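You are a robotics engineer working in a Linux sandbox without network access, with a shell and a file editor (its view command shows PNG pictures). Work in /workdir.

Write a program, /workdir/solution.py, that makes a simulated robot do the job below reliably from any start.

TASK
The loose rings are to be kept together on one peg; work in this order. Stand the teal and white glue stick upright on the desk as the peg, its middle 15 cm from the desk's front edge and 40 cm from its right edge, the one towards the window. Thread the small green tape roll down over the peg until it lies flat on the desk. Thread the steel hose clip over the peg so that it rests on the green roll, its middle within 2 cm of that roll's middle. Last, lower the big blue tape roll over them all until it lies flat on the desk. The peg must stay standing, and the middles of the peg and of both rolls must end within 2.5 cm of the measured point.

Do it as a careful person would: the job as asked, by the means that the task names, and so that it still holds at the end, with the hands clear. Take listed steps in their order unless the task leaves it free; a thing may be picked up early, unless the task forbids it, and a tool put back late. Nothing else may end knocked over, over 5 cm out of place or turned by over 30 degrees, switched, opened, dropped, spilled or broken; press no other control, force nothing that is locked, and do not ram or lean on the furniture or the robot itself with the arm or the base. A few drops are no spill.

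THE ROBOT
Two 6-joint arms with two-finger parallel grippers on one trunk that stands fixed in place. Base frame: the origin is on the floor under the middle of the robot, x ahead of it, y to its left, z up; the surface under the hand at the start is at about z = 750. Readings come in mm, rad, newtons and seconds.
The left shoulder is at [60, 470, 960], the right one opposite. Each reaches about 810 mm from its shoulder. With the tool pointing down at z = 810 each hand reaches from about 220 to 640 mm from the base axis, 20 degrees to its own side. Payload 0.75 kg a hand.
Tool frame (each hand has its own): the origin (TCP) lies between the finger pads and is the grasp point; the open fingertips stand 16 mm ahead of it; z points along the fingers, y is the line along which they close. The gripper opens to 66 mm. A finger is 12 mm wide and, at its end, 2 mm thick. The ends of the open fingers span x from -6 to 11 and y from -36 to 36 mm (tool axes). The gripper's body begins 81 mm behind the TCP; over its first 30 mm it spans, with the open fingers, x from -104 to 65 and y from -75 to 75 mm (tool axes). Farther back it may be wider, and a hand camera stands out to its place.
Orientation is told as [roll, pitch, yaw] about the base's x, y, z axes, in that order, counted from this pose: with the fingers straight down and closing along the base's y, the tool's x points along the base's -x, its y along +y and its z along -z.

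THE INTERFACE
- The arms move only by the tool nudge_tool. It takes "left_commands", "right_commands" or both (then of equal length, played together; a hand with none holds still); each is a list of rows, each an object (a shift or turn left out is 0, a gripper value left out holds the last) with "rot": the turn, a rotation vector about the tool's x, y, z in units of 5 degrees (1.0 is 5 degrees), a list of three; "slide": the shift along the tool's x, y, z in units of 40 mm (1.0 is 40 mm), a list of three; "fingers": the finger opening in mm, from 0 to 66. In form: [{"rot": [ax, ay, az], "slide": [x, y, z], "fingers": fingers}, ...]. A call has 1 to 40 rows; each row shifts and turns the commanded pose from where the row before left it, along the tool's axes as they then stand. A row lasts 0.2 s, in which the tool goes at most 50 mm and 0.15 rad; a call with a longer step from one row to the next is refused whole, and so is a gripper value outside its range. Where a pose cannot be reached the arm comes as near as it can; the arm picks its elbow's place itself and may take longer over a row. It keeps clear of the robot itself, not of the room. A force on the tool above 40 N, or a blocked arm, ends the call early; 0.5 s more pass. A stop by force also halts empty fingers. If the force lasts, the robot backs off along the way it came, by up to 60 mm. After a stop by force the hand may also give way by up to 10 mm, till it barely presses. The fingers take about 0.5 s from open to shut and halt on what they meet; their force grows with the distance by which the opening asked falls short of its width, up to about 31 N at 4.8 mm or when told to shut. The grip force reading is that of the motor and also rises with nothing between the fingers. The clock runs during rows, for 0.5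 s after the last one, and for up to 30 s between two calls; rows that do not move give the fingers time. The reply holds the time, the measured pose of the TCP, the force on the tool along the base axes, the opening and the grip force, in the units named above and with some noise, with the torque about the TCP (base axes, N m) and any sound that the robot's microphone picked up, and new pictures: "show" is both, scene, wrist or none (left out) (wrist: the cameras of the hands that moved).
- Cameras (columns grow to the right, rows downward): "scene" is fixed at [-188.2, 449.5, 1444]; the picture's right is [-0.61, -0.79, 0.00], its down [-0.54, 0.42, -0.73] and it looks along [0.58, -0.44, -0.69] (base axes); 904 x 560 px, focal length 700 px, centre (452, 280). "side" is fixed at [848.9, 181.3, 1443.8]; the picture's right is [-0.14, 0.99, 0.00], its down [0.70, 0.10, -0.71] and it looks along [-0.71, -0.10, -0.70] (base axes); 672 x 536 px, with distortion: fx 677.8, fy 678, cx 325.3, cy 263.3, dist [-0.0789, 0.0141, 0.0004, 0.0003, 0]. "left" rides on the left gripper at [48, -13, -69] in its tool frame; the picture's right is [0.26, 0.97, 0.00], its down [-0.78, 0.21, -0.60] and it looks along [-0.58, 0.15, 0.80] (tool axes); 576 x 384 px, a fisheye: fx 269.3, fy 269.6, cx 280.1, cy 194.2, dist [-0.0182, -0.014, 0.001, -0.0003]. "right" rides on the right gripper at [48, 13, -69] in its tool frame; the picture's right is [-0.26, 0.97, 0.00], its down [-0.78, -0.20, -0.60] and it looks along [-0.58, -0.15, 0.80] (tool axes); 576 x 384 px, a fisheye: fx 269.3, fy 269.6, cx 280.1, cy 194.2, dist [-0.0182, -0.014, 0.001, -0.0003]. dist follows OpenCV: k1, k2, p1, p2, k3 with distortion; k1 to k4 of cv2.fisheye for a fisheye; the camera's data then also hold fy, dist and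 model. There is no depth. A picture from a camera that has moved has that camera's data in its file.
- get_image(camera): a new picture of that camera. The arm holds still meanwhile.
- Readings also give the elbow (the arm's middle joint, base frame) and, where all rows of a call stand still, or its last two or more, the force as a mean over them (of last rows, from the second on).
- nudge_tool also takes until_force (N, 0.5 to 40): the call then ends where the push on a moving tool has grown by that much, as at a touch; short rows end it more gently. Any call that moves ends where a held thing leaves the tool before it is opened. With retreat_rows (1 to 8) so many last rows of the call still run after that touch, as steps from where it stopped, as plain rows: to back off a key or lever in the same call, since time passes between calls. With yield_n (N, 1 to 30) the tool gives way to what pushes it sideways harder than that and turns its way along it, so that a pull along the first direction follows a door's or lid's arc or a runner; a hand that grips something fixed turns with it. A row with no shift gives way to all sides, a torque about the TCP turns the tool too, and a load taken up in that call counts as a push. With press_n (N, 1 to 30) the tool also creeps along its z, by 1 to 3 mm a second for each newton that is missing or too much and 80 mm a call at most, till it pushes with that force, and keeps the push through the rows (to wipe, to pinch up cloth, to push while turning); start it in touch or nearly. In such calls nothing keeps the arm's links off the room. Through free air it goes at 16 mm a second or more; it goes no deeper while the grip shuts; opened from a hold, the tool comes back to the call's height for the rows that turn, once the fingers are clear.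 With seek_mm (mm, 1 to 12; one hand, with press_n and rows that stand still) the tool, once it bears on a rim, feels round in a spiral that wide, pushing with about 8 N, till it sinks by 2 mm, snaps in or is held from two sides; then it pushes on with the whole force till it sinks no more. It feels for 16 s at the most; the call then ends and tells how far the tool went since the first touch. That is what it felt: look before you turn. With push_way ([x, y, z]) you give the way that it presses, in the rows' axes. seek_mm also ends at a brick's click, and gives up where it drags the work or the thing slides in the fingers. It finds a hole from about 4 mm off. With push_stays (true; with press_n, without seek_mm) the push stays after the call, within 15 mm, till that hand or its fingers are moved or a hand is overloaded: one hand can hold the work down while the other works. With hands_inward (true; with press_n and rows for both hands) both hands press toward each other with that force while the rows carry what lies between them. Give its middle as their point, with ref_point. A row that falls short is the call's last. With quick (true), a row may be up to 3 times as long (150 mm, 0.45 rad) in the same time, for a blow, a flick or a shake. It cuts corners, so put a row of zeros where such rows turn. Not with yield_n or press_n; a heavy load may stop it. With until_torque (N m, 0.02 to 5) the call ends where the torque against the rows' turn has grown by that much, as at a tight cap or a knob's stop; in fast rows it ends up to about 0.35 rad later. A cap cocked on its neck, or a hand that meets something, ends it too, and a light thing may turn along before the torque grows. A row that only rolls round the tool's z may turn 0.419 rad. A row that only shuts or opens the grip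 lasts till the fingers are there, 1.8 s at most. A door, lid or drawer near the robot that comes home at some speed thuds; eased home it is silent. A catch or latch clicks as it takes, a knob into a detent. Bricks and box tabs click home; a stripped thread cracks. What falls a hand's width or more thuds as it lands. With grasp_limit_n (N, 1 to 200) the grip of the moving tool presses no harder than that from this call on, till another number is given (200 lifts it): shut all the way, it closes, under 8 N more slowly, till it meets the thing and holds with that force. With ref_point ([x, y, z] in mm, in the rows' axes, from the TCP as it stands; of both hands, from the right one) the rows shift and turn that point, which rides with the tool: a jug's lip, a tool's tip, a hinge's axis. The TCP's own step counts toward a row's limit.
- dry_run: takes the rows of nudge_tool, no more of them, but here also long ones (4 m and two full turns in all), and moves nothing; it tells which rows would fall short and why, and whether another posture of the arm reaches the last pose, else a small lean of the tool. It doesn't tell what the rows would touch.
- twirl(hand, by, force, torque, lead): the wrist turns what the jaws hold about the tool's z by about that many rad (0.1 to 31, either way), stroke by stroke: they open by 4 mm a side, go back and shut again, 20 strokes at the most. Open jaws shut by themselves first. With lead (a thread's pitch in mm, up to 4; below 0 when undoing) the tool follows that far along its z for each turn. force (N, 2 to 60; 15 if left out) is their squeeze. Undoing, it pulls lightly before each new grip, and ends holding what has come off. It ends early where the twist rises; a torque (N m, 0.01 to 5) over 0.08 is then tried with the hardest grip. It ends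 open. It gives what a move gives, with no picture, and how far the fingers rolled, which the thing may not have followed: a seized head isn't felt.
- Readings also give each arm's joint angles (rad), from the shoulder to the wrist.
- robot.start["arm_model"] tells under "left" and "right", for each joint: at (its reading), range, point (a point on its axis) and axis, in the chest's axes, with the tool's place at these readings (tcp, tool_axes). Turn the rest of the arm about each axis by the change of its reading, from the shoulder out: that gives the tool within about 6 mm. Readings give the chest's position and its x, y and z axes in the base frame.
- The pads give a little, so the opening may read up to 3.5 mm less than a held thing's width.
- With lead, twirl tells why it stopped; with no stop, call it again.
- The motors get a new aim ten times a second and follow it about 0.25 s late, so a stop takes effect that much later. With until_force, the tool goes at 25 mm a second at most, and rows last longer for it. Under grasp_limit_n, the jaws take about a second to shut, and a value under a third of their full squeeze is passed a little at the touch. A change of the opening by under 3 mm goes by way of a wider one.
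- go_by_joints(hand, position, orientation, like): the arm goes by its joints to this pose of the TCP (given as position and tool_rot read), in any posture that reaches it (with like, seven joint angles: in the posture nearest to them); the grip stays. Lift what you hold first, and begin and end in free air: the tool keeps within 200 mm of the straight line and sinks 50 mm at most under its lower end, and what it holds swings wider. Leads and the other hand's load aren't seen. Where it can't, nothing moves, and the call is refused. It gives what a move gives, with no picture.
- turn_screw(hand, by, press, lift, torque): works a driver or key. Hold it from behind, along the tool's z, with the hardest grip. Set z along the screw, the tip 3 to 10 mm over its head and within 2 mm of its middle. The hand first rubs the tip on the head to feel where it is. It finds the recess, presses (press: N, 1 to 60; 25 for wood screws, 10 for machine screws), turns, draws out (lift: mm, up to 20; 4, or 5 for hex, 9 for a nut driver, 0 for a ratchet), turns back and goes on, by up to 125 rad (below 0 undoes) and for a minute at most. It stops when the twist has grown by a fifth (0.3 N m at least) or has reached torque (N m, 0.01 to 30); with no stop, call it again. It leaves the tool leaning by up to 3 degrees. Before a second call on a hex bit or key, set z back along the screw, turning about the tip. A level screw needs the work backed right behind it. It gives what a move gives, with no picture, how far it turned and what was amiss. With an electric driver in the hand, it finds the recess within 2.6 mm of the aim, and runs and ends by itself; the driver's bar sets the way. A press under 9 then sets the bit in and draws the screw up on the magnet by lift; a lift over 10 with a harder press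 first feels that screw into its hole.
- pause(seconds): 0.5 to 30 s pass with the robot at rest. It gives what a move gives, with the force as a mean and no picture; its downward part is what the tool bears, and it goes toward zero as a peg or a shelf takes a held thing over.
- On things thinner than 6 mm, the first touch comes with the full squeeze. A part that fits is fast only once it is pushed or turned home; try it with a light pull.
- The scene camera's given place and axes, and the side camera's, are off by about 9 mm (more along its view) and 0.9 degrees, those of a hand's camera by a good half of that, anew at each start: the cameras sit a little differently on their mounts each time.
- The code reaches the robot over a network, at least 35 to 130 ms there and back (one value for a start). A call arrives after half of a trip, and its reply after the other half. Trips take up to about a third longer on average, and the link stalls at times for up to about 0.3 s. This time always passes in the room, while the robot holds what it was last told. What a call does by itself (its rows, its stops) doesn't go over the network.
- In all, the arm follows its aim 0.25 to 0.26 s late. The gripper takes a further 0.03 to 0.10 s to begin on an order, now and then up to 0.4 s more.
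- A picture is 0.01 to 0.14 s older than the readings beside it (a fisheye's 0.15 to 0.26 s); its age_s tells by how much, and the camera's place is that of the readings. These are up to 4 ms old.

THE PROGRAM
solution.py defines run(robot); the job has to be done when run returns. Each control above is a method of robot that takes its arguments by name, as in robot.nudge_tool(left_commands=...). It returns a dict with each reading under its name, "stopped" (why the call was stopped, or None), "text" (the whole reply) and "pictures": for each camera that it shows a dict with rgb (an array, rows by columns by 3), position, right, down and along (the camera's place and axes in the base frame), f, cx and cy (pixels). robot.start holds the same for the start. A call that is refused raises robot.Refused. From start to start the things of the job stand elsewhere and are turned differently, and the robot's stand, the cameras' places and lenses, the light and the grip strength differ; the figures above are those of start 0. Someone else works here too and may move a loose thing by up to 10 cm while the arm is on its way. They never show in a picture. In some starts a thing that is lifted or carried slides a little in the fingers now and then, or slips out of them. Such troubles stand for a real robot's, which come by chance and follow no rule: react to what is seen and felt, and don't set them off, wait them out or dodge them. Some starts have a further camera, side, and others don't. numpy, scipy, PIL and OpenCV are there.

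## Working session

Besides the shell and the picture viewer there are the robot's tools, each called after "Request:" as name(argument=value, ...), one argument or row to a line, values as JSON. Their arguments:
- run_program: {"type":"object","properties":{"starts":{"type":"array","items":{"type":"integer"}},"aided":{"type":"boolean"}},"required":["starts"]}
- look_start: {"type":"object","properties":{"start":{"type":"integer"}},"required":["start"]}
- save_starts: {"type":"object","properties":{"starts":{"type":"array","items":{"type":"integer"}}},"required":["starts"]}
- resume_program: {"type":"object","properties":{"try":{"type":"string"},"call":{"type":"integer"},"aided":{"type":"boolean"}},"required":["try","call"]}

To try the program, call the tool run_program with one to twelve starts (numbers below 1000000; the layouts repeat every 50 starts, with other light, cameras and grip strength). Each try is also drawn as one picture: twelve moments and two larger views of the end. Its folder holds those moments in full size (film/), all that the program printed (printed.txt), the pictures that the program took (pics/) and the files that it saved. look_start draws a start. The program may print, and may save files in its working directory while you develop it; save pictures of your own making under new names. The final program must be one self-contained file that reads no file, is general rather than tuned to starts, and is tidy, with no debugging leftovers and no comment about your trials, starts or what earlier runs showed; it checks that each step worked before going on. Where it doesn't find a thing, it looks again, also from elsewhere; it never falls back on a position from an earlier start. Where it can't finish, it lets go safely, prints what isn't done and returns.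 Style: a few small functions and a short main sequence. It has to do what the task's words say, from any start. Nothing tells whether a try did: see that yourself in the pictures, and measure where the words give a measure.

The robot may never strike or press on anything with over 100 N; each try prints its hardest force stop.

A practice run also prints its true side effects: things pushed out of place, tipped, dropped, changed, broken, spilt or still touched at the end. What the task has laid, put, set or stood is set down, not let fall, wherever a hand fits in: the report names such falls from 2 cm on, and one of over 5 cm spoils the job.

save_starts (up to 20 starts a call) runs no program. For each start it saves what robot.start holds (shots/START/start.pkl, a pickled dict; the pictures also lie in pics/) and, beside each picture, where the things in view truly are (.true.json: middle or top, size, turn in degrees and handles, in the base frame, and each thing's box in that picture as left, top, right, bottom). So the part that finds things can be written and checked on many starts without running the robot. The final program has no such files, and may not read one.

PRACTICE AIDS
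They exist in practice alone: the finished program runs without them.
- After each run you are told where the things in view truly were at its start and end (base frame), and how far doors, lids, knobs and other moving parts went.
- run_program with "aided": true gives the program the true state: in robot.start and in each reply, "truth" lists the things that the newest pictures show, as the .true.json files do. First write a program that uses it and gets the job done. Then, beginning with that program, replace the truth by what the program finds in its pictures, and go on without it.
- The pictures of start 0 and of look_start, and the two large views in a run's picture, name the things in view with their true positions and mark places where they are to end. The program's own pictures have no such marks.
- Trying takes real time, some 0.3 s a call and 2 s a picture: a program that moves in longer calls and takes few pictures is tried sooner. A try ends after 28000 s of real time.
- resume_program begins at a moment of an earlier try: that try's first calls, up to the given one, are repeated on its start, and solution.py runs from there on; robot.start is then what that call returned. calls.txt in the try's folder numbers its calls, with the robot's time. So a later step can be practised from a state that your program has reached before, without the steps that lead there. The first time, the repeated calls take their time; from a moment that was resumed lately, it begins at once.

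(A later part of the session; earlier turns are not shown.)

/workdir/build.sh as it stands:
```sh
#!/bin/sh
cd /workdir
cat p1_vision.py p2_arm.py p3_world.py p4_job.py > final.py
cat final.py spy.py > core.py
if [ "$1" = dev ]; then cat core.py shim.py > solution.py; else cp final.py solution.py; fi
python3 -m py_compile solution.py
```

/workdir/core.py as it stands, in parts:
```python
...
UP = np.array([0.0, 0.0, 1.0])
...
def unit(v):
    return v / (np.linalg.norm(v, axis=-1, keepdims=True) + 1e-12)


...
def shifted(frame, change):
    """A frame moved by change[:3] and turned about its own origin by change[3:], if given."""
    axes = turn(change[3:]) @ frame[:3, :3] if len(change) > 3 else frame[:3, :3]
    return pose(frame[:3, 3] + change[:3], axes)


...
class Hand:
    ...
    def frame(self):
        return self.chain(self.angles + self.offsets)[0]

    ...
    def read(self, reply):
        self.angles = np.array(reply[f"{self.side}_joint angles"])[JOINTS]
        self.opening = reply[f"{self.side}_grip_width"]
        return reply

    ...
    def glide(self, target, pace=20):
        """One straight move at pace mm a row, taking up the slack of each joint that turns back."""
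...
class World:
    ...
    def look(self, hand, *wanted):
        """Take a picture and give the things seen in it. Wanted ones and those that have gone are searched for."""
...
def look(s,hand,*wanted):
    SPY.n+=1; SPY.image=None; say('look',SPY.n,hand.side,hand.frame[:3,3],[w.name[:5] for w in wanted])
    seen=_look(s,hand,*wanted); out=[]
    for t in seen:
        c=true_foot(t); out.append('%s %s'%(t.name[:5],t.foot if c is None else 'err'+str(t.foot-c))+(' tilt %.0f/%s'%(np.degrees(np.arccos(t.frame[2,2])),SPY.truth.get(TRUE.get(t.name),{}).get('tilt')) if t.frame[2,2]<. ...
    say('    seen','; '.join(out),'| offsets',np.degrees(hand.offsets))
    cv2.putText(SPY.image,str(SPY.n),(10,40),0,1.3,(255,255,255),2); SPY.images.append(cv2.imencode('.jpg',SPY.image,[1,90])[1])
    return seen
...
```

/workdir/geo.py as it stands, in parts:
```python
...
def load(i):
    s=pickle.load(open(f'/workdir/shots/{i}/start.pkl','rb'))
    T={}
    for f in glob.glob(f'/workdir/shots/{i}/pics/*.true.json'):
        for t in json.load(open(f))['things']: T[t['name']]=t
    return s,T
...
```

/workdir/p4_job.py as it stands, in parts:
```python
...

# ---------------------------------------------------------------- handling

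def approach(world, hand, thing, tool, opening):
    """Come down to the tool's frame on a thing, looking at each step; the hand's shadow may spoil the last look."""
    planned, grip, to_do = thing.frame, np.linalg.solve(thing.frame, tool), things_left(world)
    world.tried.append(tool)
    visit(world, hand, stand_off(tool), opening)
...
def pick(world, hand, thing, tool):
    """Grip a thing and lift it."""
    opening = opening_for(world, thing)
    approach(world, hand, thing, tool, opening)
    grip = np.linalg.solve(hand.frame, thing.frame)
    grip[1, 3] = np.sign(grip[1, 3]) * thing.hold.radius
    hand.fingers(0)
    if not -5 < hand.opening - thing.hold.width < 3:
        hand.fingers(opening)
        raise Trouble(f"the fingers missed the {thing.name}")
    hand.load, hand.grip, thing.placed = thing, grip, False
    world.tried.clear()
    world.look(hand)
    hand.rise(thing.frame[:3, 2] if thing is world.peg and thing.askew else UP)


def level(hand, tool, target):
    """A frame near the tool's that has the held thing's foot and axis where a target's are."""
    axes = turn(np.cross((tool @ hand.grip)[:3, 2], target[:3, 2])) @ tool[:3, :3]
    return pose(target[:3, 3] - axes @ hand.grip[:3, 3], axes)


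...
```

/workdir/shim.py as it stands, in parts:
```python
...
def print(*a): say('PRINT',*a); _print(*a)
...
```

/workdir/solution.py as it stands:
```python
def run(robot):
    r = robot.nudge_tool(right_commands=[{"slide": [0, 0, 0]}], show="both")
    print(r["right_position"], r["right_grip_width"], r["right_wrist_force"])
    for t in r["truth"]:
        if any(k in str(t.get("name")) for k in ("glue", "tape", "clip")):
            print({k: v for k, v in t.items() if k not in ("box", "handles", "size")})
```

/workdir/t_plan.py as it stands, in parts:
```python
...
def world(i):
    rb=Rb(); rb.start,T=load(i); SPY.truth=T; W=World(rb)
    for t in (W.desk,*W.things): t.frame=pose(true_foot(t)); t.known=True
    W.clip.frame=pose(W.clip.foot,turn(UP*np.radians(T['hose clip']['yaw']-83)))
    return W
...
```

```bash
cd /workdir && python3 - <<'E'
from PIL import Image
a=Image.open('runs/048_start231/film/11_295s.png'); print(a.size)
b=Image.open('runs/048_start231/pics/221_scene.png'); print(b.size)
w=Image.open('runs/048_start231/pics/221_right.png')
W,H=a.size
c=a.crop((int(W*.38),int(H*.5),int(W*.6),int(H*.85))).resize((600,600),Image.LANCZOS)
m=Image.new('RGB',(1500,1160))
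m.paste(c,(0,0)); m.paste(w.resize((900,600)),(600,0)); m.paste(b,(0,600))
m.save('tmp/a.png')
E
cat res.py; cat seg.sh; cat spy.py | head -80
```

```text
(640, 400)
(904, 560)
"""Compact summary of dev runs."""
import sys,re,pickle,glob,numpy as np
np.set_printoptions(precision=1,suppress=True,linewidth=200)
for run in sorted(sum([glob.glob('runs/%s*'%a) for a in sys.argv[1:]],[]),key=lambda r:(r[5:8],int(r.split('start')[1]))):
    try: L=open(run+'/out.txt').read().split('\n'); log=pickle.load(open(run+'/log.pkl','rb'))
    except Exception as e: print(run,'no log'); continue
    T={}
    for _,_,r in log: T.update({t['name']:t for t in r.get('truth',[])})
    seq=[]; look=0
    for l in L:
        if l.startswith('look'): look=int(l.split()[1])
        if l.startswith('== pick'): w=l.split(); seq.append(w[2][0].upper()+':'+w[3][:2]+'@%d'%(look+1))
        if l.startswith('PRINT') or l.startswith('!!!') or 'Traceback' in l: seq.append('[%d %s]'%(look,l.replace('PRINT the ','')[:60]))
    s=''
    if 'teal desk front strip' in T:
        g=np.array(T['teal desk front strip']['top'][:2])+[15,-470]
        s=' '.join('%s%s'%(n[:4],np.array(T[n]['centre'][:2])-g) for n in ('glue stick','insulating tape','masking tape') if n in T)
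    print(run[5:],'t=%.0f'%log[-1][2]['time_s'],s,'\n    ',' '.join(seq))
#!/bin/sh
# seg.sh RUN first last : log lines of looks first..last
awk -v a=$2 -v b=$3 '/^look /{n=$2} n>=a&&n<=b' runs/$1/out.txt | sed 's/| offsets.*//; s/^ *//; s/  */ /g' | cut -c1-${4:-200}
# development helpers: log every fit, draw overlays
import pickle as _pk, time as _time
np.set_printoptions(precision=1,suppress=True,linewidth=200)
TRUE={'glue stick':'glue stick','green tape roll':'insulating tape','hose clip':'hose clip','blue tape roll':'masking tape'}
class SPY: lines=[]; image=None; truth={}; images=[]; n=0; reply=None; log=[]; echo=False
def say(*a):
    SPY.lines.append(' '.join(str(x) for x in a))
    if SPY.echo: print(SPY.lines[-1])
def true_foot(thing):
    if thing.name=='desk':
        t=SPY.truth.get('teal desk front strip'); return None if t is None else np.array([t['top'][0]-135,t['top'][1]-870,750])
    t=SPY.truth.get(TRUE.get(thing.name))
    if t is None: return None
    if thing.name=='glue stick' and (thing.lies or thing.askew): return np.array(t['centre'])-thing.frame[:3,2]*48.5
    if thing.askew: return np.array(t['centre'])-thing.frame[:3,2]*thing.height/2
    c=np.array([*t['centre'][:2],t['foot_top_z'][0]]) if 'foot_top_z' in t else np.array(t['centre'])
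    if thing.name=='hose clip': a=np.radians(t['yaw']); c=c+3.7*np.array([-np.sin(a),np.cos(a),0])
    return c
_fit,_best,_view,_look=fit_outline,best_place,Hand.view,World.look
def fit_outline(view,thing,frame,spread,others=()):
    r=_fit(view,thing,frame,spread,others); name=getattr(thing,'name','fingers')
    if max(r[2])>.1:
        d=difference(r[0],frame); say('    fit %-6s vis %.2f match %.2f'%(name[:6],max(r[2]),r[3]),'shift',d[:3],np.degrees(d[3:]))
        p,ah,m=thing.outline(within(r[0],view.eye)); px,n=view.across(carried(r[0],p),carried(r[0],ah)); off,w=view.edges(px,n,m,thing.thin,2)
        if SPY.image is None: SPY.image=cv2.resize(view.rgb[...,::-1].astype(np.uint8),None,fx=2,fy=2,interpolation=cv2.INTER_CUBIC)
        ok=view.shows(px)
        for o in others: ok&=~o.hides(carried(r[0],p),view.eye)
        for q,o,ww in zip(px[ok],off[ok],w[ok]): cv2.circle(SPY.image,tuple(((q+.5)*2-.5).round().astype(int).tolist()),1,(0,255,255) if abs(o)<1 and ww>0 else (0,0,255),-1)
    return r
def best_place(view,thing,feet,axes):
    t=_time.process_time(); r=_best(view,thing,feet,axes)
    if r[1]>0 and axes[2,2]>.999: say('    best %-6s %.2f'%(getattr(thing,'name','fingers')[:6],r[1]),None if r[0] is None else r[0][:3,3],len(feet),'%.1fs'%(_time.process_time()-t))
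    return r
def view(s):
    v=_view(s)
    if SPY.image is None: SPY.image=cv2.resize(v.rgb[...,::-1].astype(np.uint8),None,fx=2,fy=2,interpolation=cv2.INTER_CUBIC)
    return v
def look(s,hand,*wanted):
    SPY.n+=1; SPY.image=None; say('look',SPY.n,hand.side,hand.frame[:3,3],[w.name[:5] for w in wanted])
    seen=_look(s,hand,*wanted); out=[]
    for t in seen:
        c=true_foot(t); out.append('%s %s'%(t.name[:5],t.foot if c is None else 'err'+str(t.foot-c))+(' tilt %.0f/%s'%(np.degrees(np.arccos(t.frame[2,2])),SPY.truth.get(TRUE.get(t.name),{}).get('tilt')) if t.frame[2,2]<.998 or SPY.truth.get(TRUE.get(t.name),{}).get('tilt',0)>3 else ''))
    say('    seen','; '.join(out),'| offsets',np.degrees(hand.offsets))
    cv2.putText(SPY.image,str(SPY.n),(10,40),0,1.3,(255,255,255),2); SPY.images.append(cv2.imencode('.jpg',SPY.image,[1,90])[1])
    return seen
Hand.view,World.look=view,look
_guesses=World.guesses
def guesses(s,view,thing):
    t=_time.process_time(); r=_guesses(s,view,thing)
    if any(f[2,2]<.999 for f in r): say('    guesses',thing.name[:5],['%s %.0f'%(f[:3,3],np.degrees(np.arccos(f[2,2]))) for f in r],'%.1fs'%(_time.process_time()-t))
    return r
World.guesses=guesses
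def note(reply):
    SPY.truth.update({t['name']:t for t in reply.get('truth',[])}); return reply
```

View /workdir/tmp/a.png

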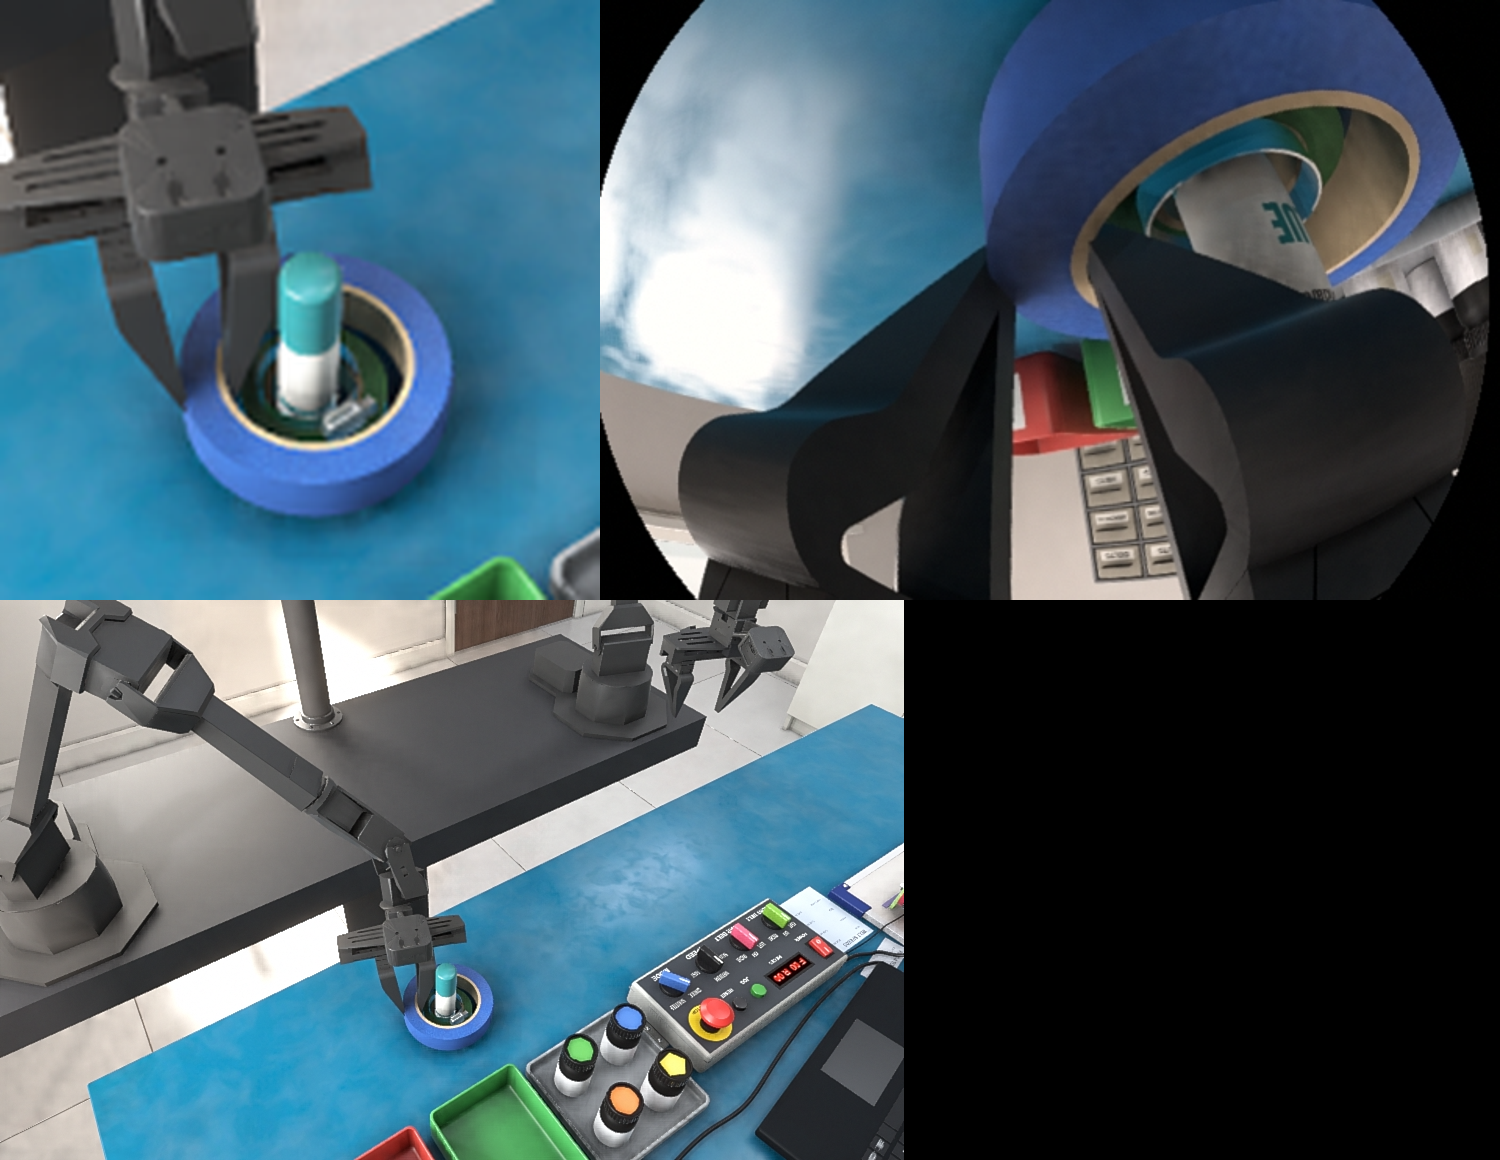

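```bash
cd /workdir && cat shim.py | head -60; cat > t_shove.py <<'E'
import sys,pickle,glob,numpy as np
from scipy.spatial.transform import Rotation
np.set_printoptions(precision=1,suppress=True,linewidth=220)
for run in sorted(sum([glob.glob('runs/%s*'%a) for a in sys.argv[1:]],[])):
    try: log=pickle.load(open(run+'/log.pkl','rb'))
    except Exception: continue
    T={};rows=[]
    for _,_,r in log:
        new={t['name']:t for t in r.get('truth',[])}; T.update(new)
        if all(n in T for n in('glue stick','insulating tape','masking tape')) and 'masking tape' in new:
            p,g,b=(np.array(T[n]['centre']) for n in('glue stick','insulating tape','masking tape'))
            if np.hypot(*(b-g)[:2])<30 and np.hypot(*(p-g)[:2])<20:
                rows.append((p,g,b,T['glue stick'].get('tilt',0),np.array(r['right_position']),r['right_tool_rot']))
    if not rows: continue
    last=[k for k,x in enumerate(rows) if x[2][2]>860]
    rows=rows[last[-1] if last else 0:]
    p0,g0=rows[0][:2]; x=rows[-2]; u=(x[2]-x[4])[:2]; u/=np.linalg.norm(u)
    R=Rotation.from_euler('xyz',x[5]).as_matrix()
    print(run[5:],'lean %.0f'%np.degrees(np.arccos(R[2,2])),'peg-green away %.1f'%((p0-g0)[:2]@u),'peg shift',np.array([np.hypot(*(x[0]-p0)[:2]) for x in rows]).round(0).astype(int),'tilt',[x[3] for x in rows],'green %.0f'%np.hypot(*(rows[-1][1]-g0)[:2]))
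E
python3 t_shove.py 045 044 026 021 016 | cut -c1-200
```

```text
import traceback as _tb
class _Robot:
    def __init__(s,r): s.r=r; s.start=note(r.start); s.Refused=r.Refused; s.n=0; SPY.log.append(('start',{},s.strip(r.start)))
    def strip(s,reply):
        c=dict(reply); c['pictures']={k:{a:b for a,b in v.items() if a!='rgb'} for k,v in reply.get('pictures',{}).items()}; c['call']=s.n; return c
    def __getattr__(s,name):
        def call(**k):
            r=note(getattr(s.r,name)(**k)); s.n+=1; SPY.call=s.n; SPY.log.append((name,k,s.strip(r))); SPY.reply=r
            if r.get('stopped'): say('!!! stopped',r['stopped'])
            extra=[l for l in r['text'].split('\n') if l.split(':')[0] not in r]
            if extra: say('!!! text',extra)
            return r
        return call
def _wrap(owner,name,fmt):
    f=getattr(owner,name) if owner else globals()[name]
    def g(*a,**k):
        if not owner: say('==',name,fmt(a,None),'call',getattr(SPY,'call',0))
        r=f(*a,**k)
        if owner: say('   ',name,fmt(a,r))
        return r
    setattr(owner,name,g) if owner else globals().__setitem__(name,g)
def _yl(T): return '%s yaw %.0f lean %.0f'%(T[:3,3],np.degrees(np.arctan2(-T[0,1],T[1,1])),np.degrees(np.arcsin(-T[2,0])))
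_wrap(Hand,'glide',lambda a,r:'%s %s err %s t=%.0f'%(a[0].side,_yl(a[1]),r,SPY.reply['time_s']))
_wrap(Hand,'fit_mount',lambda a,r:'%s %.2f %s'%(a[0].side,r[0],difference(r[1],a[0].mount)[:3]))
_wrap(Hand,'fingers',lambda a,r:'%s -> %s'%(a[1],a[0].opening))
_wrap(None,'pick',lambda a,r:'%s %s %s'%(a[1].side,a[2].name,_yl(a[3])))
_wrap(None,'place',lambda a,r:'%s %s %s'%(a[1].side,a[1].load.name,_yl(a[2])))
_wrap(None,'drag',lambda a,r:'%s %s %s to %s'%(a[2].hand.side,a[1].name,_yl(a[2].take),a[2].give[:3,3]))
_print=print
def print(*a): say('PRINT',*a); _print(*a)
_run=run
def run(robot):
    try: _run(_Robot(robot))
    except Exception: say(_tb.format_exc()); _print(_tb.format_exc()[-400:])
    open('out.txt','w').write('\n'.join(SPY.lines)); _pk.dump(SPY.log,open('log.pkl','wb')); _pk.dump(SPY.images,open('overlays.pkl','wb'))
016_start15 lean 27 peg-green away 0.0 peg shift [0 0 0 0 0 0 0 0 0 0 0 0 0 0 1 1 0 0 0 0] tilt [0, 0, 0, 0, 0, 0, 0, 0, 0, 0, 0, 0, 0, 0, 1, 1, 0, 0, 0, 0] green 3
016_start16 lean 31 peg-green away -1.1 peg shift [0 0 0 0 0 0 0 0 0 0 0 0 0 0 0 1 1 0 0 0 0] tilt [0, 0, 0, 0, 0, 0, 0, 0, 0, 0, 0, 0, 0, 0, 0, 1, 1, 0, 0, 0, 0] green 2
016_start17 lean 24 peg-green away -0.3 peg shift [0 0 0 0 0 0 0 0 0 0 0 0 0 1 1 1 1 4 4 0 0 0 0] tilt [0, 0, 0, 0, 0, 0, 0, 0, 0, 0, 0, 0, 0, 1, 1, 1, 0, 4, 4, 0, 0, 0, 0] green 3
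016_start18 lean 29 peg-green away -0.8 peg shift [0 0 0 0 0 0 0 0 0 0 0 0 0 0 0 0 0 0 3 3 0 0 0 0] tilt [0, 0, 0, 0, 0, 0, 0, 0, 0, 1, 0, 0, 0, 0, 0, 0, 0, 0, 3, 3, 0, 0, 0, 0] green 1
016_start19 lean 25 peg-green away -1.0 peg shift [0 0 0 0 0 0 0 0 0 0 0 0 0 0 1 1 0 0 0 0] tilt [0, 0, 0, 0, 0, 0, 0, 0, 0, 0, 0, 0, 0, 0, 2, 2, 0, 0, 0, 0] green 1
016_start20 lean 24 peg-green away -0.1 peg shift [0 0 0 0 0 0 0 0 0 0 0 0 0 0 0 0 0 0 0 0 3 3 0 0 0 0] tilt [0, 0, 0, 0, 0, 0, 0, 0, 0, 0, 0, 0, 0, 0, 0, 0, 0, 0, 0, 0, 3, 3, 0, 0, 0, 0] green 3
016_start21 lean 30 peg-green away -0.3 peg shift [0 0 0 0 0 0 0 0 0 0 0 0 0 0 0 0 0 0 1 1 0 0 0 0] tilt [0, 0, 0, 0, 0, 0, 0, 0, 0, 0, 0, 0, 0, 0, 0, 0, 0, 0, 1, 1, 0, 0, 0, 0] green 0
016_start22 lean 24 peg-green away 0.0 peg shift [0 0 0 0 0 0 0 0 0 0 0 0 0 0 1 0 1 1 1 1 1 1] tilt [0, 0, 0, 0, 0, 0, 0, 0, 0, 0, 0, 0, 0, 0, 0, 0, 2, 2, 0, 0, 0, 0] green 2
016_start23 lean 27 peg-green away -0.0 peg shift [0 0 0 0 0 0 0 0 0 0 0 0 0 0 0 0 1 1 0 0 0 0] tilt [0, 0, 0, 0, 0, 0, 0, 0, 0, 0, 0, 0, 0, 0, 0, 0, 1, 1, 0, 0, 0, 0] green 2
016_start24 lean 25 peg-green away 0.5 peg shift [0 0 0 0 0 0 0 0 0 0 0 0 0 0 0 1 1 0 0 0 0] tilt [0, 0, 0, 0, 0, 0, 0, 0, 0, 0, 0, 0, 0, 0, 0, 2, 2, 0, 0, 0, 0] green 2
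021_start26 lean 24 peg-green away -0.4 peg shift [0 0 0 0 0 0 0 0 0 0 0 0 0 0 0 0 0 0 2 2 0 0 0 0] tilt [0, 0, 0, 0, 0, 0, 0, 0, 0, 0, 0, 0, 0, 0, 0, 0, 0, 0, 1, 1, 0, 0, 0, 0] green 0
021_start27 lean 25 peg-green away 0.1 peg shift [0 0 0 0 0 0 0 0 0 0 0 0 0 0 0 0 2 2 0 0 0 0 0] tilt [0, 0, 0, 0, 0, 0, 0, 0, 0, 0, 0, 0, 0, 0, 0, 0, 2, 2, 0, 0, 0, 0, 0] green 6
021_start28 lean 28 peg-green away -0.8 peg shift [0 0 0 0 0 0 0 0 0 0 0 0 0 0 0 0 0 0 0 0 0 0 0 1 1 0 0 0 0 0] tilt [0, 0, 0, 0, 0, 0, 0, 0, 0, 0, 0, 0, 0, 0, 0, 0, 0, 0, 0, 0, 0, 0, 0, 2, 2, 0, 0, 0
021_start29 lean 24 peg-green away -0.8 peg shift [0 0 0 0 0 0 0 0 0 0 0 0 0 0 0 0 2 2 0 0 0 0] tilt [0, 0, 0, 0, 0, 0, 0, 0, 0, 0, 0, 0, 0, 0, 0, 0, 3, 3, 0, 0, 0, 0] green 3
021_start30 lean 24 peg-green away 0.0 peg shift [0 0 0 0 0 0 0 0 0 0 0 0 0 0 2 2 0 0 0 0] tilt [0, 0, 0, 0, 0, 0, 0, 0, 0, 0, 0, 0, 0, 0, 3, 3, 0, 0, 0, 0] green 0
021_start31 lean 32 peg-green away 2.9 peg shift [0 0 0 0 0 0 0 0 0 0 0 0 0 0 0 1 1 0 0 0 0] tilt [0, 0, 0, 0, 0, 0, 0, 0, 0, 0, 0, 0, 0, 0, 0, 1, 1, 0, 0, 0, 0] green 4
021_start34 lean 25 peg-green away -0.4 peg shift [0 0 0 0 0 0 0 0 0 0 0 0 0 0 0 0 3 3 0 0 0 0] tilt [0, 0, 0, 0, 0, 0, 0, 0, 0, 0, 0, 0, 0, 0, 0, 0, 3, 3, 0, 0, 0, 0] green 5
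021_start35 lean 25 peg-green away -0.8 peg shift [0 0 0 0 0 0 0 0 0 0 0 1 1 4 4 2 2 2 2] tilt [0, 0, 0, 0, 0, 0, 0, 0, 0, 0, 0, 2, 2, 3, 3, 0, 0, 0, 0] green 7
026_start36 lean 25 peg-green away 0.6 peg shift [0 0 0 0 0 0 0 0 0 0 0 0 0 0 0 0 0 0 0 1 1 0 0 0 0] tilt [0, 0, 0, 0, 0, 0, 0, 0, 0, 0, 0, 0, 0, 0, 0, 0, 0, 0, 0, 1, 1, 0, 0, 0, 0] green 2
026_start37 lean 26 peg-green away -0.6 peg shift [0 0 0 0 0 0 0 0 0 0 0 0 0 0 0 1 1 0 0 0 0] tilt [0, 0, 0, 0, 0, 0, 0, 0, 0, 0, 0, 0, 0, 0, 0, 2, 2, 0, 0, 0, 0] green 3
026_start38 lean 23 peg-green away 0.4 peg shift [0 0 0 0 0 0 0 0 0 0 0 0 0 0 0 2 2 0 0 0 0 0] tilt [0, 0, 0, 0, 0, 0, 0, 0, 0, 0, 0, 0, 0, 0, 0, 2, 2, 0, 0, 0, 0, 0] green 3
026_start39 lean 24 peg-green away 1.4 peg shift [0 0 0 0 0 0 0 0 0 0 0 0 0 0 0 0 0 1 1 0 0 0 0] tilt [0, 0, 0, 0, 0, 0, 0, 0, 0, 0, 0, 0, 0, 0, 0, 0, 0, 2, 1, 0, 0, 0, 0] green 3
026_start50 lean 24 peg-green away -0.6 peg shift [0 0 0 0 0 0 0 0 0 0 0 0 0 0 0 0 0 1 1 0 0 0 0] tilt [0, 0, 0, 0, 0, 0, 0, 0, 0, 0, 0, 0, 0, 0, 0, 0, 0, 1, 1, 0, 0, 0, 0] green 4
026_start67 lean 24 peg-green away 0.5 peg shift [0 0 0 0 0 0 0 0 0 0 0 0 0 0 0 2 2 1 1 1 1] tilt [0, 0, 0, 0, 0, 0, 0, 0, 0, 0, 0, 0, 0, 0, 0, 2, 2, 0, 0, 0, 0] green 1
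026_start71 lean 30 peg-green away -1.0 peg shift [0 0 0 0 0 0 0 0 0 0 0 0 0 0 0 0 0 0 0 1 1 1 1 1 1] tilt [0, 0, 0, 0, 0, 0, 0, 0, 0, 0, 0, 0, 0, 0, 0, 0, 0, 0, 0, 0, 0, 0, 0, 0, 0] green 3
026_start75 lean 24 peg-green away -1.0 peg shift [0 0 0 0 0 0 0 0 0 0 0 1 1 1 0 0 0 3 3 0 0 0 0] tilt [0, 0, 0, 0, 0, 0, 0, 0, 0, 0, 1, 1, 1, 1, 0, 0, 0, 3, 3, 0, 0, 0, 0] green 3
026_start79 lean 24 peg-green away -0.4 peg shift [0 0 0 0 0 0 0 0 0 0 0 0 0 0 0 0 0 0 0 0 0 2 2 0 0 0 0] tilt [0, 0, 0, 0, 0, 0, 0, 0, 0, 0, 0, 0, 0, 0, 0, 0, 0, 0, 0, 0, 0, 2, 2, 0, 0, 0, 0] green 4
026_start83 lean 23 peg-green away -0.6 peg shift [0 0 0 0 0 0 0 0 0 0 0 0 0 0 0 0 0 0 1 1 0 0 0 0] tilt [0, 0, 0, 0, 0, 0, 0, 0, 0, 0, 0, 0, 0, 0, 0, 0, 0, 0, 1, 2, 0, 0, 0, 0] green 4
044_start103 lean 24 peg-green away 0.2 peg shift [0 0 0 0 0 0 0 0 0 0 0 0 0 0 0 0 4 4 0 0 0 0] tilt [0, 0, 0, 0, 0, 0, 0, 0, 0, 0, 0, 0, 0, 0, 0, 0, 4, 4, 0, 0, 0, 0] green 5
044_start129 lean 24 peg-green away -0.8 peg shift [0 0 0 0 0 0 0 0 0 0 1 0 0 0 0 2 2 0 0 0 0 0] tilt [0, 0, 0, 0, 0, 0, 0, 0, 0, 0, 1, 0, 0, 0, 0, 2, 2, 0, 0, 0, 0, 0] green 3
045_start200 lean 25 peg-green away 0.5 peg shift [0 0 0 0 0 0 0 0 0 0 0 0 0 0 0 0 0 0 0 0 0 1 1 0 0 0 0 0] tilt [0, 0, 0, 0, 0, 0, 0, 0, 0, 0, 0, 0, 0, 0, 0, 0, 0, 0, 0, 0, 0, 1, 1, 0, 0, 0, 0, 0] gr
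045_start201 lean 29 peg-green away 2.9 peg shift [0 0 0 0 0 0 0 0 0 0 0 0 0 0 0 0 0 0 0 0] tilt [0, 0, 0, 0, 0, 0, 0, 0, 0, 0, 0, 0, 0, 0, 0, 0, 0, 0, 0, 0] green 5
045_start202 lean 23 peg-green away 1.2 peg shift [0 0 0 0 0 0 0 0 0 0 0 0 0 1 1 0 0 0 0] tilt [0, 0, 0, 0, 0, 0, 0, 0, 0, 0, 0, 0, 0, 2, 2, 0, 0, 0, 0] green 4
045_start203 lean 25 peg-green away -0.2 peg shift [0 0 0 0 0 0 0 0 0 0 0 0 0 0 0 0 0 0 1 1 0 0 0 0] tilt [0, 0, 0, 0, 0, 0, 0, 0, 0, 0, 0, 0, 0, 0, 0, 0, 0, 0, 2, 2, 0, 0, 0, 0] green 2
045_start204 lean 26 peg-green away 0.5 peg shift [0 0 0 0 0 0 0 0 0 0 0 0 0 0 0 0 0 0 0 0 0 0 3 3 0 0 0 0] tilt [0, 0, 0, 0, 0, 0, 0, 0, 0, 0, 0, 0, 0, 0, 0, 0, 0, 0, 0, 0, 0, 0, 3, 3, 0, 0, 0, 0] gr
045_start205 lean 30 peg-green away -1.8 peg shift [0 0 0 0 0 0 0 0 0 0 0 0 0 0 0 0 0 0 2 3 0 0 0 0] tilt [0, 0, 0, 0, 0, 0, 0, 0, 0, 0, 0, 0, 0, 0, 0, 0, 0, 0, 4, 4, 0, 0, 0, 0] green 2
045_start206 lean 26 peg-green away -0.8 peg shift [0 0 0 0 0 0 0 0 0 0 0 0 0 0 1 1 1 1 1 1 1 4 4 1 1 1 1 1] tilt [0, 0, 0, 0, 0, 0, 0, 0, 0, 0, 0, 0, 0, 0, 0, 0, 0, 0, 0, 0, 0, 3, 3, 0, 0, 0, 0, 0] g
045_start207 lean 25 peg-green away 0.7 peg shift [0 0 0 0 0 0 0 0 0 0 0 0 0 0 0 0 0 0 1 1 0 0 0 0] tilt [0, 0, 0, 0, 0, 0, 0, 0, 0, 0, 0, 0, 0, 0, 0, 0, 0, 0, 2, 2, 0, 0, 0, 0] green 5
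045_start208 lean 20 peg-green away 1.5 peg shift [0 0 0 0 0 0 0 0 0 0 0 0 0 0 0 0 1 1 0 0 0 0] tilt [0, 0, 0, 0, 0, 0, 0, 0, 0, 0, 0, 0, 0, 0, 0, 0, 1, 1, 0, 0, 0, 0] green 3
045_start209 lean 21 peg-green away 1.4 peg shift [0 0 0 0 0 0 0 0 0 0 0 0 0 0 0 0 0 1 1 0 0 0 0] tilt [0, 0, 0, 0, 0, 0, 0, 0, 0, 0, 0, 0, 0, 0, 0, 0, 0, 2, 2, 0, 0, 0, 0] green 4
045_start210 lean 27 peg-green away 0.2 peg shift [0 0 0 0 0 0 0 0 0 0 0 0 0 0 2 2 0 0 0 0] tilt [0, 0, 0, 0, 0, 0, 0, 0, 0, 0, 0, 0, 0, 0, 2, 2, 0, 0, 0, 0] green 2
045_start211 lean 26 peg-green away -0.8 peg shift [0 0 0 0 0 0 0 0 0 0 0 0 1 1 1 1 4 4 0 0 0 0] tilt [0, 0, 0, 0, 0, 0, 0, 0, 0, 0, 0, 0, 0, 0, 1, 1, 4, 4, 0, 0, 0, 0] green 5
```

```bash
cd /workdir && python3 - <<'E'
s=open('p4_job.py').read()
old='''    world.look(hand)
    for _ in range(3):
        if hand.glide(level(hand, tool, shifted(target(), -2.5 * UP)), 4)[2] < 3.5:
'''
new='''    world.look(hand)
    aside = unit((hand.frame[:3, 3] - thing.foot) @ tool[:3, 1] * tool[:3, 1]) * FINGER_ROOM * (thing is world.blue)
    for _ in range(3):
        if hand.glide(level(hand, tool, shifted(target(), aside - 2.5 * UP)), 4)[2] < 3.5:
'''
new='''    world.look(hand)
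    aside = FINGER_ROOM * (thing is world.blue) * -np.sign(hand.grip[1, 3]) * tool[:3, 1]
    for _ in range(3):
        if hand.glide(level(hand, tool, shifted(target(), aside - 2.5 * UP)), 4)[2] < 3.5:
'''
assert old in s
s=s.replace(old,new)
old='''# ---------------------------------------------------------------- handling

'''
new='''# ---------------------------------------------------------------- handling

FINGER_ROOM = 4     # the blue roll lands this far towards the hand, so that the inner finger opens clear of the peg


'''
assert old in s
s=s.replace(old,new)
open('p4_job.py','w').write(s)
E
./build.sh dev && python3 -c "import ast;ast.parse(open('solution.py').read())" && grep -n "FINGER_ROOM" solution.py
```

```text
895:FINGER_ROOM = 4     # the blue roll lands this far towards the hand, so that the inner finger opens clear of the peg
958:    aside = FINGER_ROOM * (thing is world.blue) * -np.sign(hand.grip[1, 3]) * tool[:3, 1]
```

Request:
run_program(
  starts=[231,103,205,211],
  aided=true,
)

```text
start 231: the program ran to its end; ended at 310 s after 205 calls; force stops 0; side effects: none; picture: runs/049_start231/film.png
truly, at the start (base frame, mm): glue stick middle [469.0, -15.0, 798.0], turned -131.0 degrees; teal desk front strip top [385.0, 350.0, 750.0], turned -90.0 degrees; insulating tape middle [458.0, 54.0, 759.0], turned -95.0 degrees; hose clip middle [398.0, -286.0, 756.0], turned -34.0 degrees; masking tape middle [316.0, 161.0, 762.0], turned -145.0 degrees; green-spot cap middle [561.0, -39.0, 821.0], turned -40.0 degrees; mode dial middle [546.0, 131.0, 802.0], turned to 0.0 degrees (shut 0.0, open 60.0); blue-spot cap middle [561.0, 33.0, 821.0], turned -90.0 degrees; pass bin middle [595.0, -155.0, 775.0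], turned -90.0 degrees; green-topped cylinder middle [561.0, -39.0, 789.0], turned -40.0 degrees; speed dial middle [546.0, 196.0, 802.0], turned to 90.0 degrees (shut 0.0, open 180.0); reject bin middle [595.0, -285.0, 775.0], turned -90.0 degrees; blue-topped cylinder middle [561.0, 33.0, 789.0], turned -90.0 degrees; emergency stop button middle [608.0, 129.0, 819.0], slid to 0.0 (shut 0.0, open 6.0); orange-spot cap middle [629.0, -39.0, 821.0], turned 60.0 degrees; rear belt selector middle [546.0, 262.0, 802.0], turned to 0.0 degrees (shut -45.0, open 45.0)
truly, at the end (base frame, mm): glue stick middle [403.0, -116.0, 798.0], turned -150.0 degrees; teal desk front strip top [385.0, 350.0, 750.0], turned -90.0 degrees; insulating tape middle [405.0, -116.0, 759.0], turned -155.0 degrees; hose clip middle [402.0, -119.0, 775.0], turned -25.0 degrees; masking tape middle [410.0, -113.0, 762.0], turned -94.0 degrees; front belt selector middle [546.0, 328.0, 802.0], turned to 0.0 degrees (shut -45.0, open 45.0); rear belt selector middle [546.0, 262.0, 802.0], turned to 0.0 degrees (shut -45.0, open 45.0); speed dial middle [546.0, 196.0, 802.0], turned to 90.0 degrees (shut 0.0, open 180.0); speed table note middle [569.0, 429.0, 751.0]; power switch middle [609.0, 340.0, 796.0], turned to 11.0 degrees (shut -11.0, open 11.0); reject bin middle [595.0, -285.0, 775.0], turned -90.0 degrees; mode dial middle [546.0, 131.0, 802.0], turned to 0.0 degrees (shut 0.0, open 60.0); jog button middle [609.0, 215.0, 794.0], slid to -0.0 (shut 0.0, open 3.0); front drive wheel middle [641.0, 534.0, 801.0], turned to 0.0 degrees (shut 0.0, open 360.0); reset button middle [609.0, 180.0, 794.0], slid to -0.0 (shut 0.0, open 3.0); pass bin middle [595.0, -155.0, 775.0], turned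 -90.0 degrees
truly, parts that move: mode dial turns from 0 (shut) to 60 (open) degrees: 0 at the start, 0 to 0 on the way, 0 at the end; speed dial turns from 0 (shut) to 180 (open) degrees: 90 at the start, 90 to 90 on the way, 90 at the end; emergency stop button slides from 0 (shut) to 6 (open) mm: 0 at the start, 0 to 0 on the way, 0 at the end; rear belt selector turns from -45 (shut) to 45 (open) degrees: 0 at the start, 0 to 0 on the way, 0 at the end; reset button slides from 0 (shut) to 3 (open) mm: -0 at the start, -0 to -0 on the way, -0 at the end; jog button slides from 0 (shut) to 3 (open) mm: -0 at the start, -0 to -0 on the way, -0 at the end; front belt selector turns from -45 (shut) to 45 (open) degrees: 0 at the start, 0 to 0 on the way, 0 at the end; power switch turns from -11 (shut) to 11 (open) degrees: 11 at the start, 11 to 11 on the way, 11 at the end
Trying again: the hose clip lies otherwise than planned.
The peg stands with all three rings on it.

start 103: the program ran to its end; ended at 391 s after 264 calls; force stops 0; side effects: none; picture: runs/049_start103/film.png
truly, at the start (base frame, mm): glue stick middle [461.0, 10.0, 798.0], turned 114.0 degrees; teal desk front strip top [385.0, 400.0, 750.0], turned -90.0 degrees; insulating tape middle [452.0, 128.0, 759.0], turned -140.0 degrees; hose clip middle [452.0, -196.0, 756.0], turned 102.0 degrees; masking tape middle [380.0, 349.0, 762.0], turned -172.0 degrees; mode dial middle [546.0, 181.0, 802.0], turned to 0.0 degrees (shut 0.0, open 60.0); blue-spot cap middle [561.0, 83.0, 821.0], turned -90.0 degrees; speed dial middle [546.0, 246.0, 802.0], turned to 90.0 degrees (shut 0.0, open 180.0); blue-topped cylinder middle [561.0, 83.0, 789.0], turned -90.0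 degrees; green-spot cap middle [561.0, 11.0, 821.0], turned -40.0 degrees; emergency stop button middle [608.0, 179.0, 819.0], slid to 0.0 (shut 0.0, open 6.0); rear belt selector middle [546.0, 312.0, 802.0], turned to 0.0 degrees (shut -45.0, open 45.0); green-topped cylinder middle [561.0, 11.0, 789.0], turned -40.0 degrees; yellow-spot cap middle [629.0, 83.0, 821.0], turned 10.0 degrees; reset button middle [609.0, 230.0, 794.0], slid to -0.0 (shut 0.0, open 3.0); jog button middle [609.0, 265.0, 794.0], slid to -0.0 (shut 0.0, open 3.0)
truly, at the end (base frame, mm): glue stick middle [404.0, -68.0, 798.0], turned 105.0 degrees; teal desk front strip top [385.0, 400.0, 750.0], turned -90.0 degrees; insulating tape middle [405.0, -66.0, 759.0], turned 160.0 degrees; hose clip middle [406.0, -64.0, 775.0], turned 159.0 degrees; masking tape middle [402.0, -61.0, 762.0], turned 97.0 degrees; front belt selector middle [546.0, 378.0, 802.0], turned to 0.0 degrees (shut -45.0, open 45.0); rear belt selector middle [546.0, 312.0, 802.0], turned to 0.0 degrees (shut -45.0, open 45.0); speed dial middle [546.0, 246.0, 802.0], turned to 90.0 degrees (shut 0.0, open 180.0); power switch middle [609.0, 390.0, 796.0], turned to 11.0 degrees (shut -11.0, open 11.0); mode dial middle [546.0, 181.0, 802.0], turned to 0.0 degrees (shut 0.0, open 60.0); speed table note middle [569.0, 479.0, 751.0]; jog button middle [609.0, 265.0, 794.0], slid to -0.0 (shut 0.0, open 3.0); reject bin middle [595.0, -235.0, 775.0], turned -90.0 degrees; reset button middle [609.0, 230.0, 794.0], slid to -0.0 (shut 0.0, open 3.0); emergency stop button middle [608.0, 179.0, 819.0], slid to 0.0 (shut 0.0, open 6.0); blue-spot cap middle [561.0, 83.0, 821.0], turned -90.0 degrees
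truly, parts that move: mode dial turns from 0 (shut) to 60 (open) degrees: 0 at the start, 0 to 0 on the way, 0 at the end; speed dial turns from 0 (shut) to 180 (open) degrees: 90 at the start, 90 to 90 on the way, 90 at the end; emergency stop button slides from 0 (shut) to 6 (open) mm: 0 at the start, 0 to 0 on the way, 0 at the end; rear belt selector turns from -45 (shut) to 45 (open) degrees: 0 at the start, 0 to 0 on the way, 0 at the end; reset button slides from 0 (shut) to 3 (open) mm: -0 at the start, -0 to -0 on the way, -0 at the end; jog button slides from 0 (shut) to 3 (open) mm: -0 at the start, -0 to -0 on the way, -0 at the end; front belt selector turns from -45 (shut) to 45 (open) degrees: 0 at the start, 0 to 0 on the way, 0 at the end; power switch turns from -11 (shut) to 11 (open) degrees: 11 at the start, 11 to 11 on the way, 11 at the end
The peg stands with all three rings on it.

start 205: the program ran to its end; ended at 396 s after 256 calls; force stops 0; side effects: none; picture: runs/049_start205/film.png
truly, at the start (base frame, mm): glue stick middle [441.0, 176.0, 798.0], turned -23.0 degrees; teal desk front strip top [385.0, 450.0, 750.0], turned -90.0 degrees; insulating tape middle [348.0, 126.0, 759.0], turned 79.0 degrees; hose clip middle [339.0, -183.0, 756.0], turned -135.0 degrees; masking tape middle [294.0, 309.0, 762.0], turned 8.0 degrees; speed dial middle [546.0, 296.0, 802.0], turned to 90.0 degrees (shut 0.0, open 180.0); mode dial middle [546.0, 231.0, 802.0], turned to 0.0 degrees (shut 0.0, open 60.0); rear belt selector middle [546.0, 362.0, 802.0], turned to 0.0 degrees (shut -45.0, open 45.0); blue-spot cap middle [561.0, 133.0, 821.0], turned -90.0 degrees; front belt selector middle [546.0, 428.0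, 802.0], turned to 0.0 degrees (shut -45.0, open 45.0); emergency stop button middle [608.0, 229.0, 819.0], slid to 0.0 (shut 0.0, open 6.0); reset button middle [609.0, 280.0, 794.0], slid to -0.0 (shut 0.0, open 3.0); jog button middle [609.0, 315.0, 794.0], slid to -0.0 (shut 0.0, open 3.0); blue-topped cylinder middle [561.0, 133.0, 789.0], turned -90.0 degrees; green-spot cap middle [561.0, 61.0, 821.0], turned -40.0 degrees; yellow-spot cap middle [629.0, 133.0, 821.0], turned 10.0 degrees
truly, at the end (base frame, mm): glue stick middle [403.0, -19.0, 798.0], turned -64.0 degrees; teal desk front strip top [385.0, 450.0, 750.0], turned -90.0 degrees; insulating tape middle [405.0, -18.0, 759.0], turned 20.0 degrees; hose clip middle [403.0, -16.0, 775.0], turned 169.0 degrees; masking tape middle [408.0, -20.0, 762.0], turned 76.0 degrees; rear belt selector middle [546.0, 362.0, 802.0], turned to 0.0 degrees (shut -45.0, open 45.0); front belt selector middle [546.0, 428.0, 802.0], turned to 0.0 degrees (shut -45.0, open 45.0); speed dial middle [546.0, 296.0, 802.0], turned to 90.0 degrees (shut 0.0, open 180.0); mode dial middle [546.0, 231.0, 802.0], turned to 0.0 degrees (shut 0.0, open 60.0); power switch middle [609.0, 440.0, 796.0], turned to 11.0 degrees (shut -11.0, open 11.0); jog button middle [609.0, 315.0, 794.0], slid to -0.0 (shut 0.0, open 3.0); reset button middle [609.0, 280.0, 794.0], slid to -0.0 (shut 0.0, open 3.0); emergency stop button middle [608.0, 229.0, 819.0], slid to 0.0 (shut 0.0, open 6.0); speed table note middle [569.0, 529.0, 751.0]; blue-spot cap middle [561.0, 133.0, 821.0], turned -90.0 degrees; blue-topped cylinder middle [561.0, 133.0, 789.0], turned -90.0 degrees
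truly, parts that move: speed dial turns from 0 (shut) to 180 (open) degrees: 90 at the start, 90 to 90 on the way, 90 at the end; mode dial turns from 0 (shut) to 60 (open) degrees: 0 at the start, 0 to 0 on the way, 0 at the end; rear belt selector turns from -45 (shut) to 45 (open) degrees: 0 at the start, 0 to 0 on the way, 0 at the end; front belt selector turns from -45 (shut) to 45 (open) degrees: 0 at the start, 0 to 0 on the way, 0 at the end; emergency stop button slides from 0 (shut) to 6 (open) mm: 0 at the start, 0 to 0 on the way, 0 at the end; reset button slides from 0 (shut) to 3 (open) mm: -0 at the start, -0 to -0 on the way, -0 at the end; jog button slides from 0 (shut) to 3 (open) mm: -0 at the start, -0 to -0 on the way, -0 at the end; power switch turns from -11 (shut) to 11 (open) degrees: 11 at the start, 11 to 11 on the way, 11 at the end
The peg stands with all three rings on it.

start 211: the program ran to its end; ended at 347 s after 231 calls; force stops 0; side effects: none; picture: runs/049_start211/film.png
truly, at the start (base frame, mm): glue stick middle [451.0, -20.0, 798.0], turned 46.0 degrees; teal desk front strip top [385.0, 400.0, 750.0], turned -90.0 degrees; insulating tape middle [357.0, 54.0, 759.0], turned 121.0 degrees; hose clip middle [356.0, -202.0, 756.0], turned 53.0 degrees; masking tape middle [313.0, 293.0, 762.0], turned -24.0 degrees; mode dial middle [546.0, 181.0, 802.0], turned to 0.0 degrees (shut 0.0, open 60.0); speed dial middle [546.0, 246.0, 802.0], turned to 90.0 degrees (shut 0.0, open 180.0); green-spot cap middle [561.0, 11.0, 821.0], turned -40.0 degrees; pass bin middle [595.0, -105.0, 775.0], turned -90.0 degrees; blue-spot cap middle [561.0, 83.0, 821.0], turned -90.0 degrees; reject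 bin middle [595.0, -235.0, 775.0], turned -90.0 degrees; rear belt selector middle [546.0, 312.0, 802.0], turned to 0.0 degrees (shut -45.0, open 45.0); green-topped cylinder middle [561.0, 11.0, 789.0], turned -40.0 degrees; emergency stop button middle [608.0, 179.0, 819.0], slid to 0.0 (shut 0.0, open 6.0); blue-topped cylinder middle [561.0, 83.0, 789.0], turned -90.0 degrees; reset button middle [609.0, 230.0, 794.0], slid to -0.0 (shut 0.0, open 3.0)
truly, at the end (base frame, mm): glue stick middle [401.0, -69.0, 798.0], turned 56.0 degrees; teal desk front strip top [385.0, 400.0, 750.0], turned -90.0 degrees; insulating tape middle [403.0, -66.0, 759.0], turned 81.0 degrees; hose clip middle [405.0, -69.0, 775.0], turned 109.0 degrees; masking tape middle [404.0, -63.0, 762.0], turned -95.0 degrees; front belt selector middle [546.0, 378.0, 802.0], turned to 0.0 degrees (shut -45.0, open 45.0); rear belt selector middle [546.0, 312.0, 802.0], turned to 0.0 degrees (shut -45.0, open 45.0); speed dial middle [546.0, 246.0, 802.0], turned to 90.0 degrees (shut 0.0, open 180.0); power switch middle [609.0, 390.0, 796.0], turned to 11.0 degrees (shut -11.0, open 11.0); mode dial middle [546.0, 181.0, 802.0], turned to 0.0 degrees (shut 0.0, open 60.0); speed table note middle [569.0, 479.0, 751.0]; jog button middle [609.0, 265.0, 794.0], slid to -0.0 (shut 0.0, open 3.0); reject bin middle [595.0, -235.0, 775.0], turned -90.0 degrees; reset button middle [609.0, 230.0, 794.0], slid to -0.0 (shut 0.0, open 3.0); emergency stop button middle [608.0, 179.0, 819.0], slid to 0.0 (shut 0.0, open 6.0); blue-spot cap middle [561.0, 83.0, 821.0], turned -90.0 degrees
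truly, parts that move: mode dial turns from 0 (shut) to 60 (open) degrees: 0 at the start, 0 to 0 on the way, 0 at the end; speed dial turns from 0 (shut) to 180 (open) degrees: 90 at the start, 90 to 90 on the way, 90 at the end; rear belt selector turns from -45 (shut) to 45 (open) degrees: 0 at the start, 0 to 0 on the way, 0 at the end; emergency stop button slides from 0 (shut) to 6 (open) mm: 0 at the start, 0 to 0 on the way, 0 at the end; reset button slides from 0 (shut) to 3 (open) mm: -0 at the start, -0 to -0 on the way, -0 at the end; front belt selector turns from -45 (shut) to 45 (open) degrees: 0 at the start, 0 to 0 on the way, 0 at the end; jog button slides from 0 (shut) to 3 (open) mm: -0 at the start, -0 to -0 on the way, -0 at the end; power switch turns from -11 (shut) to 11 (open) degrees: 11 at the start, 11 to 11 on the way, 11 at the end
The peg stands with all three rings on it.
```

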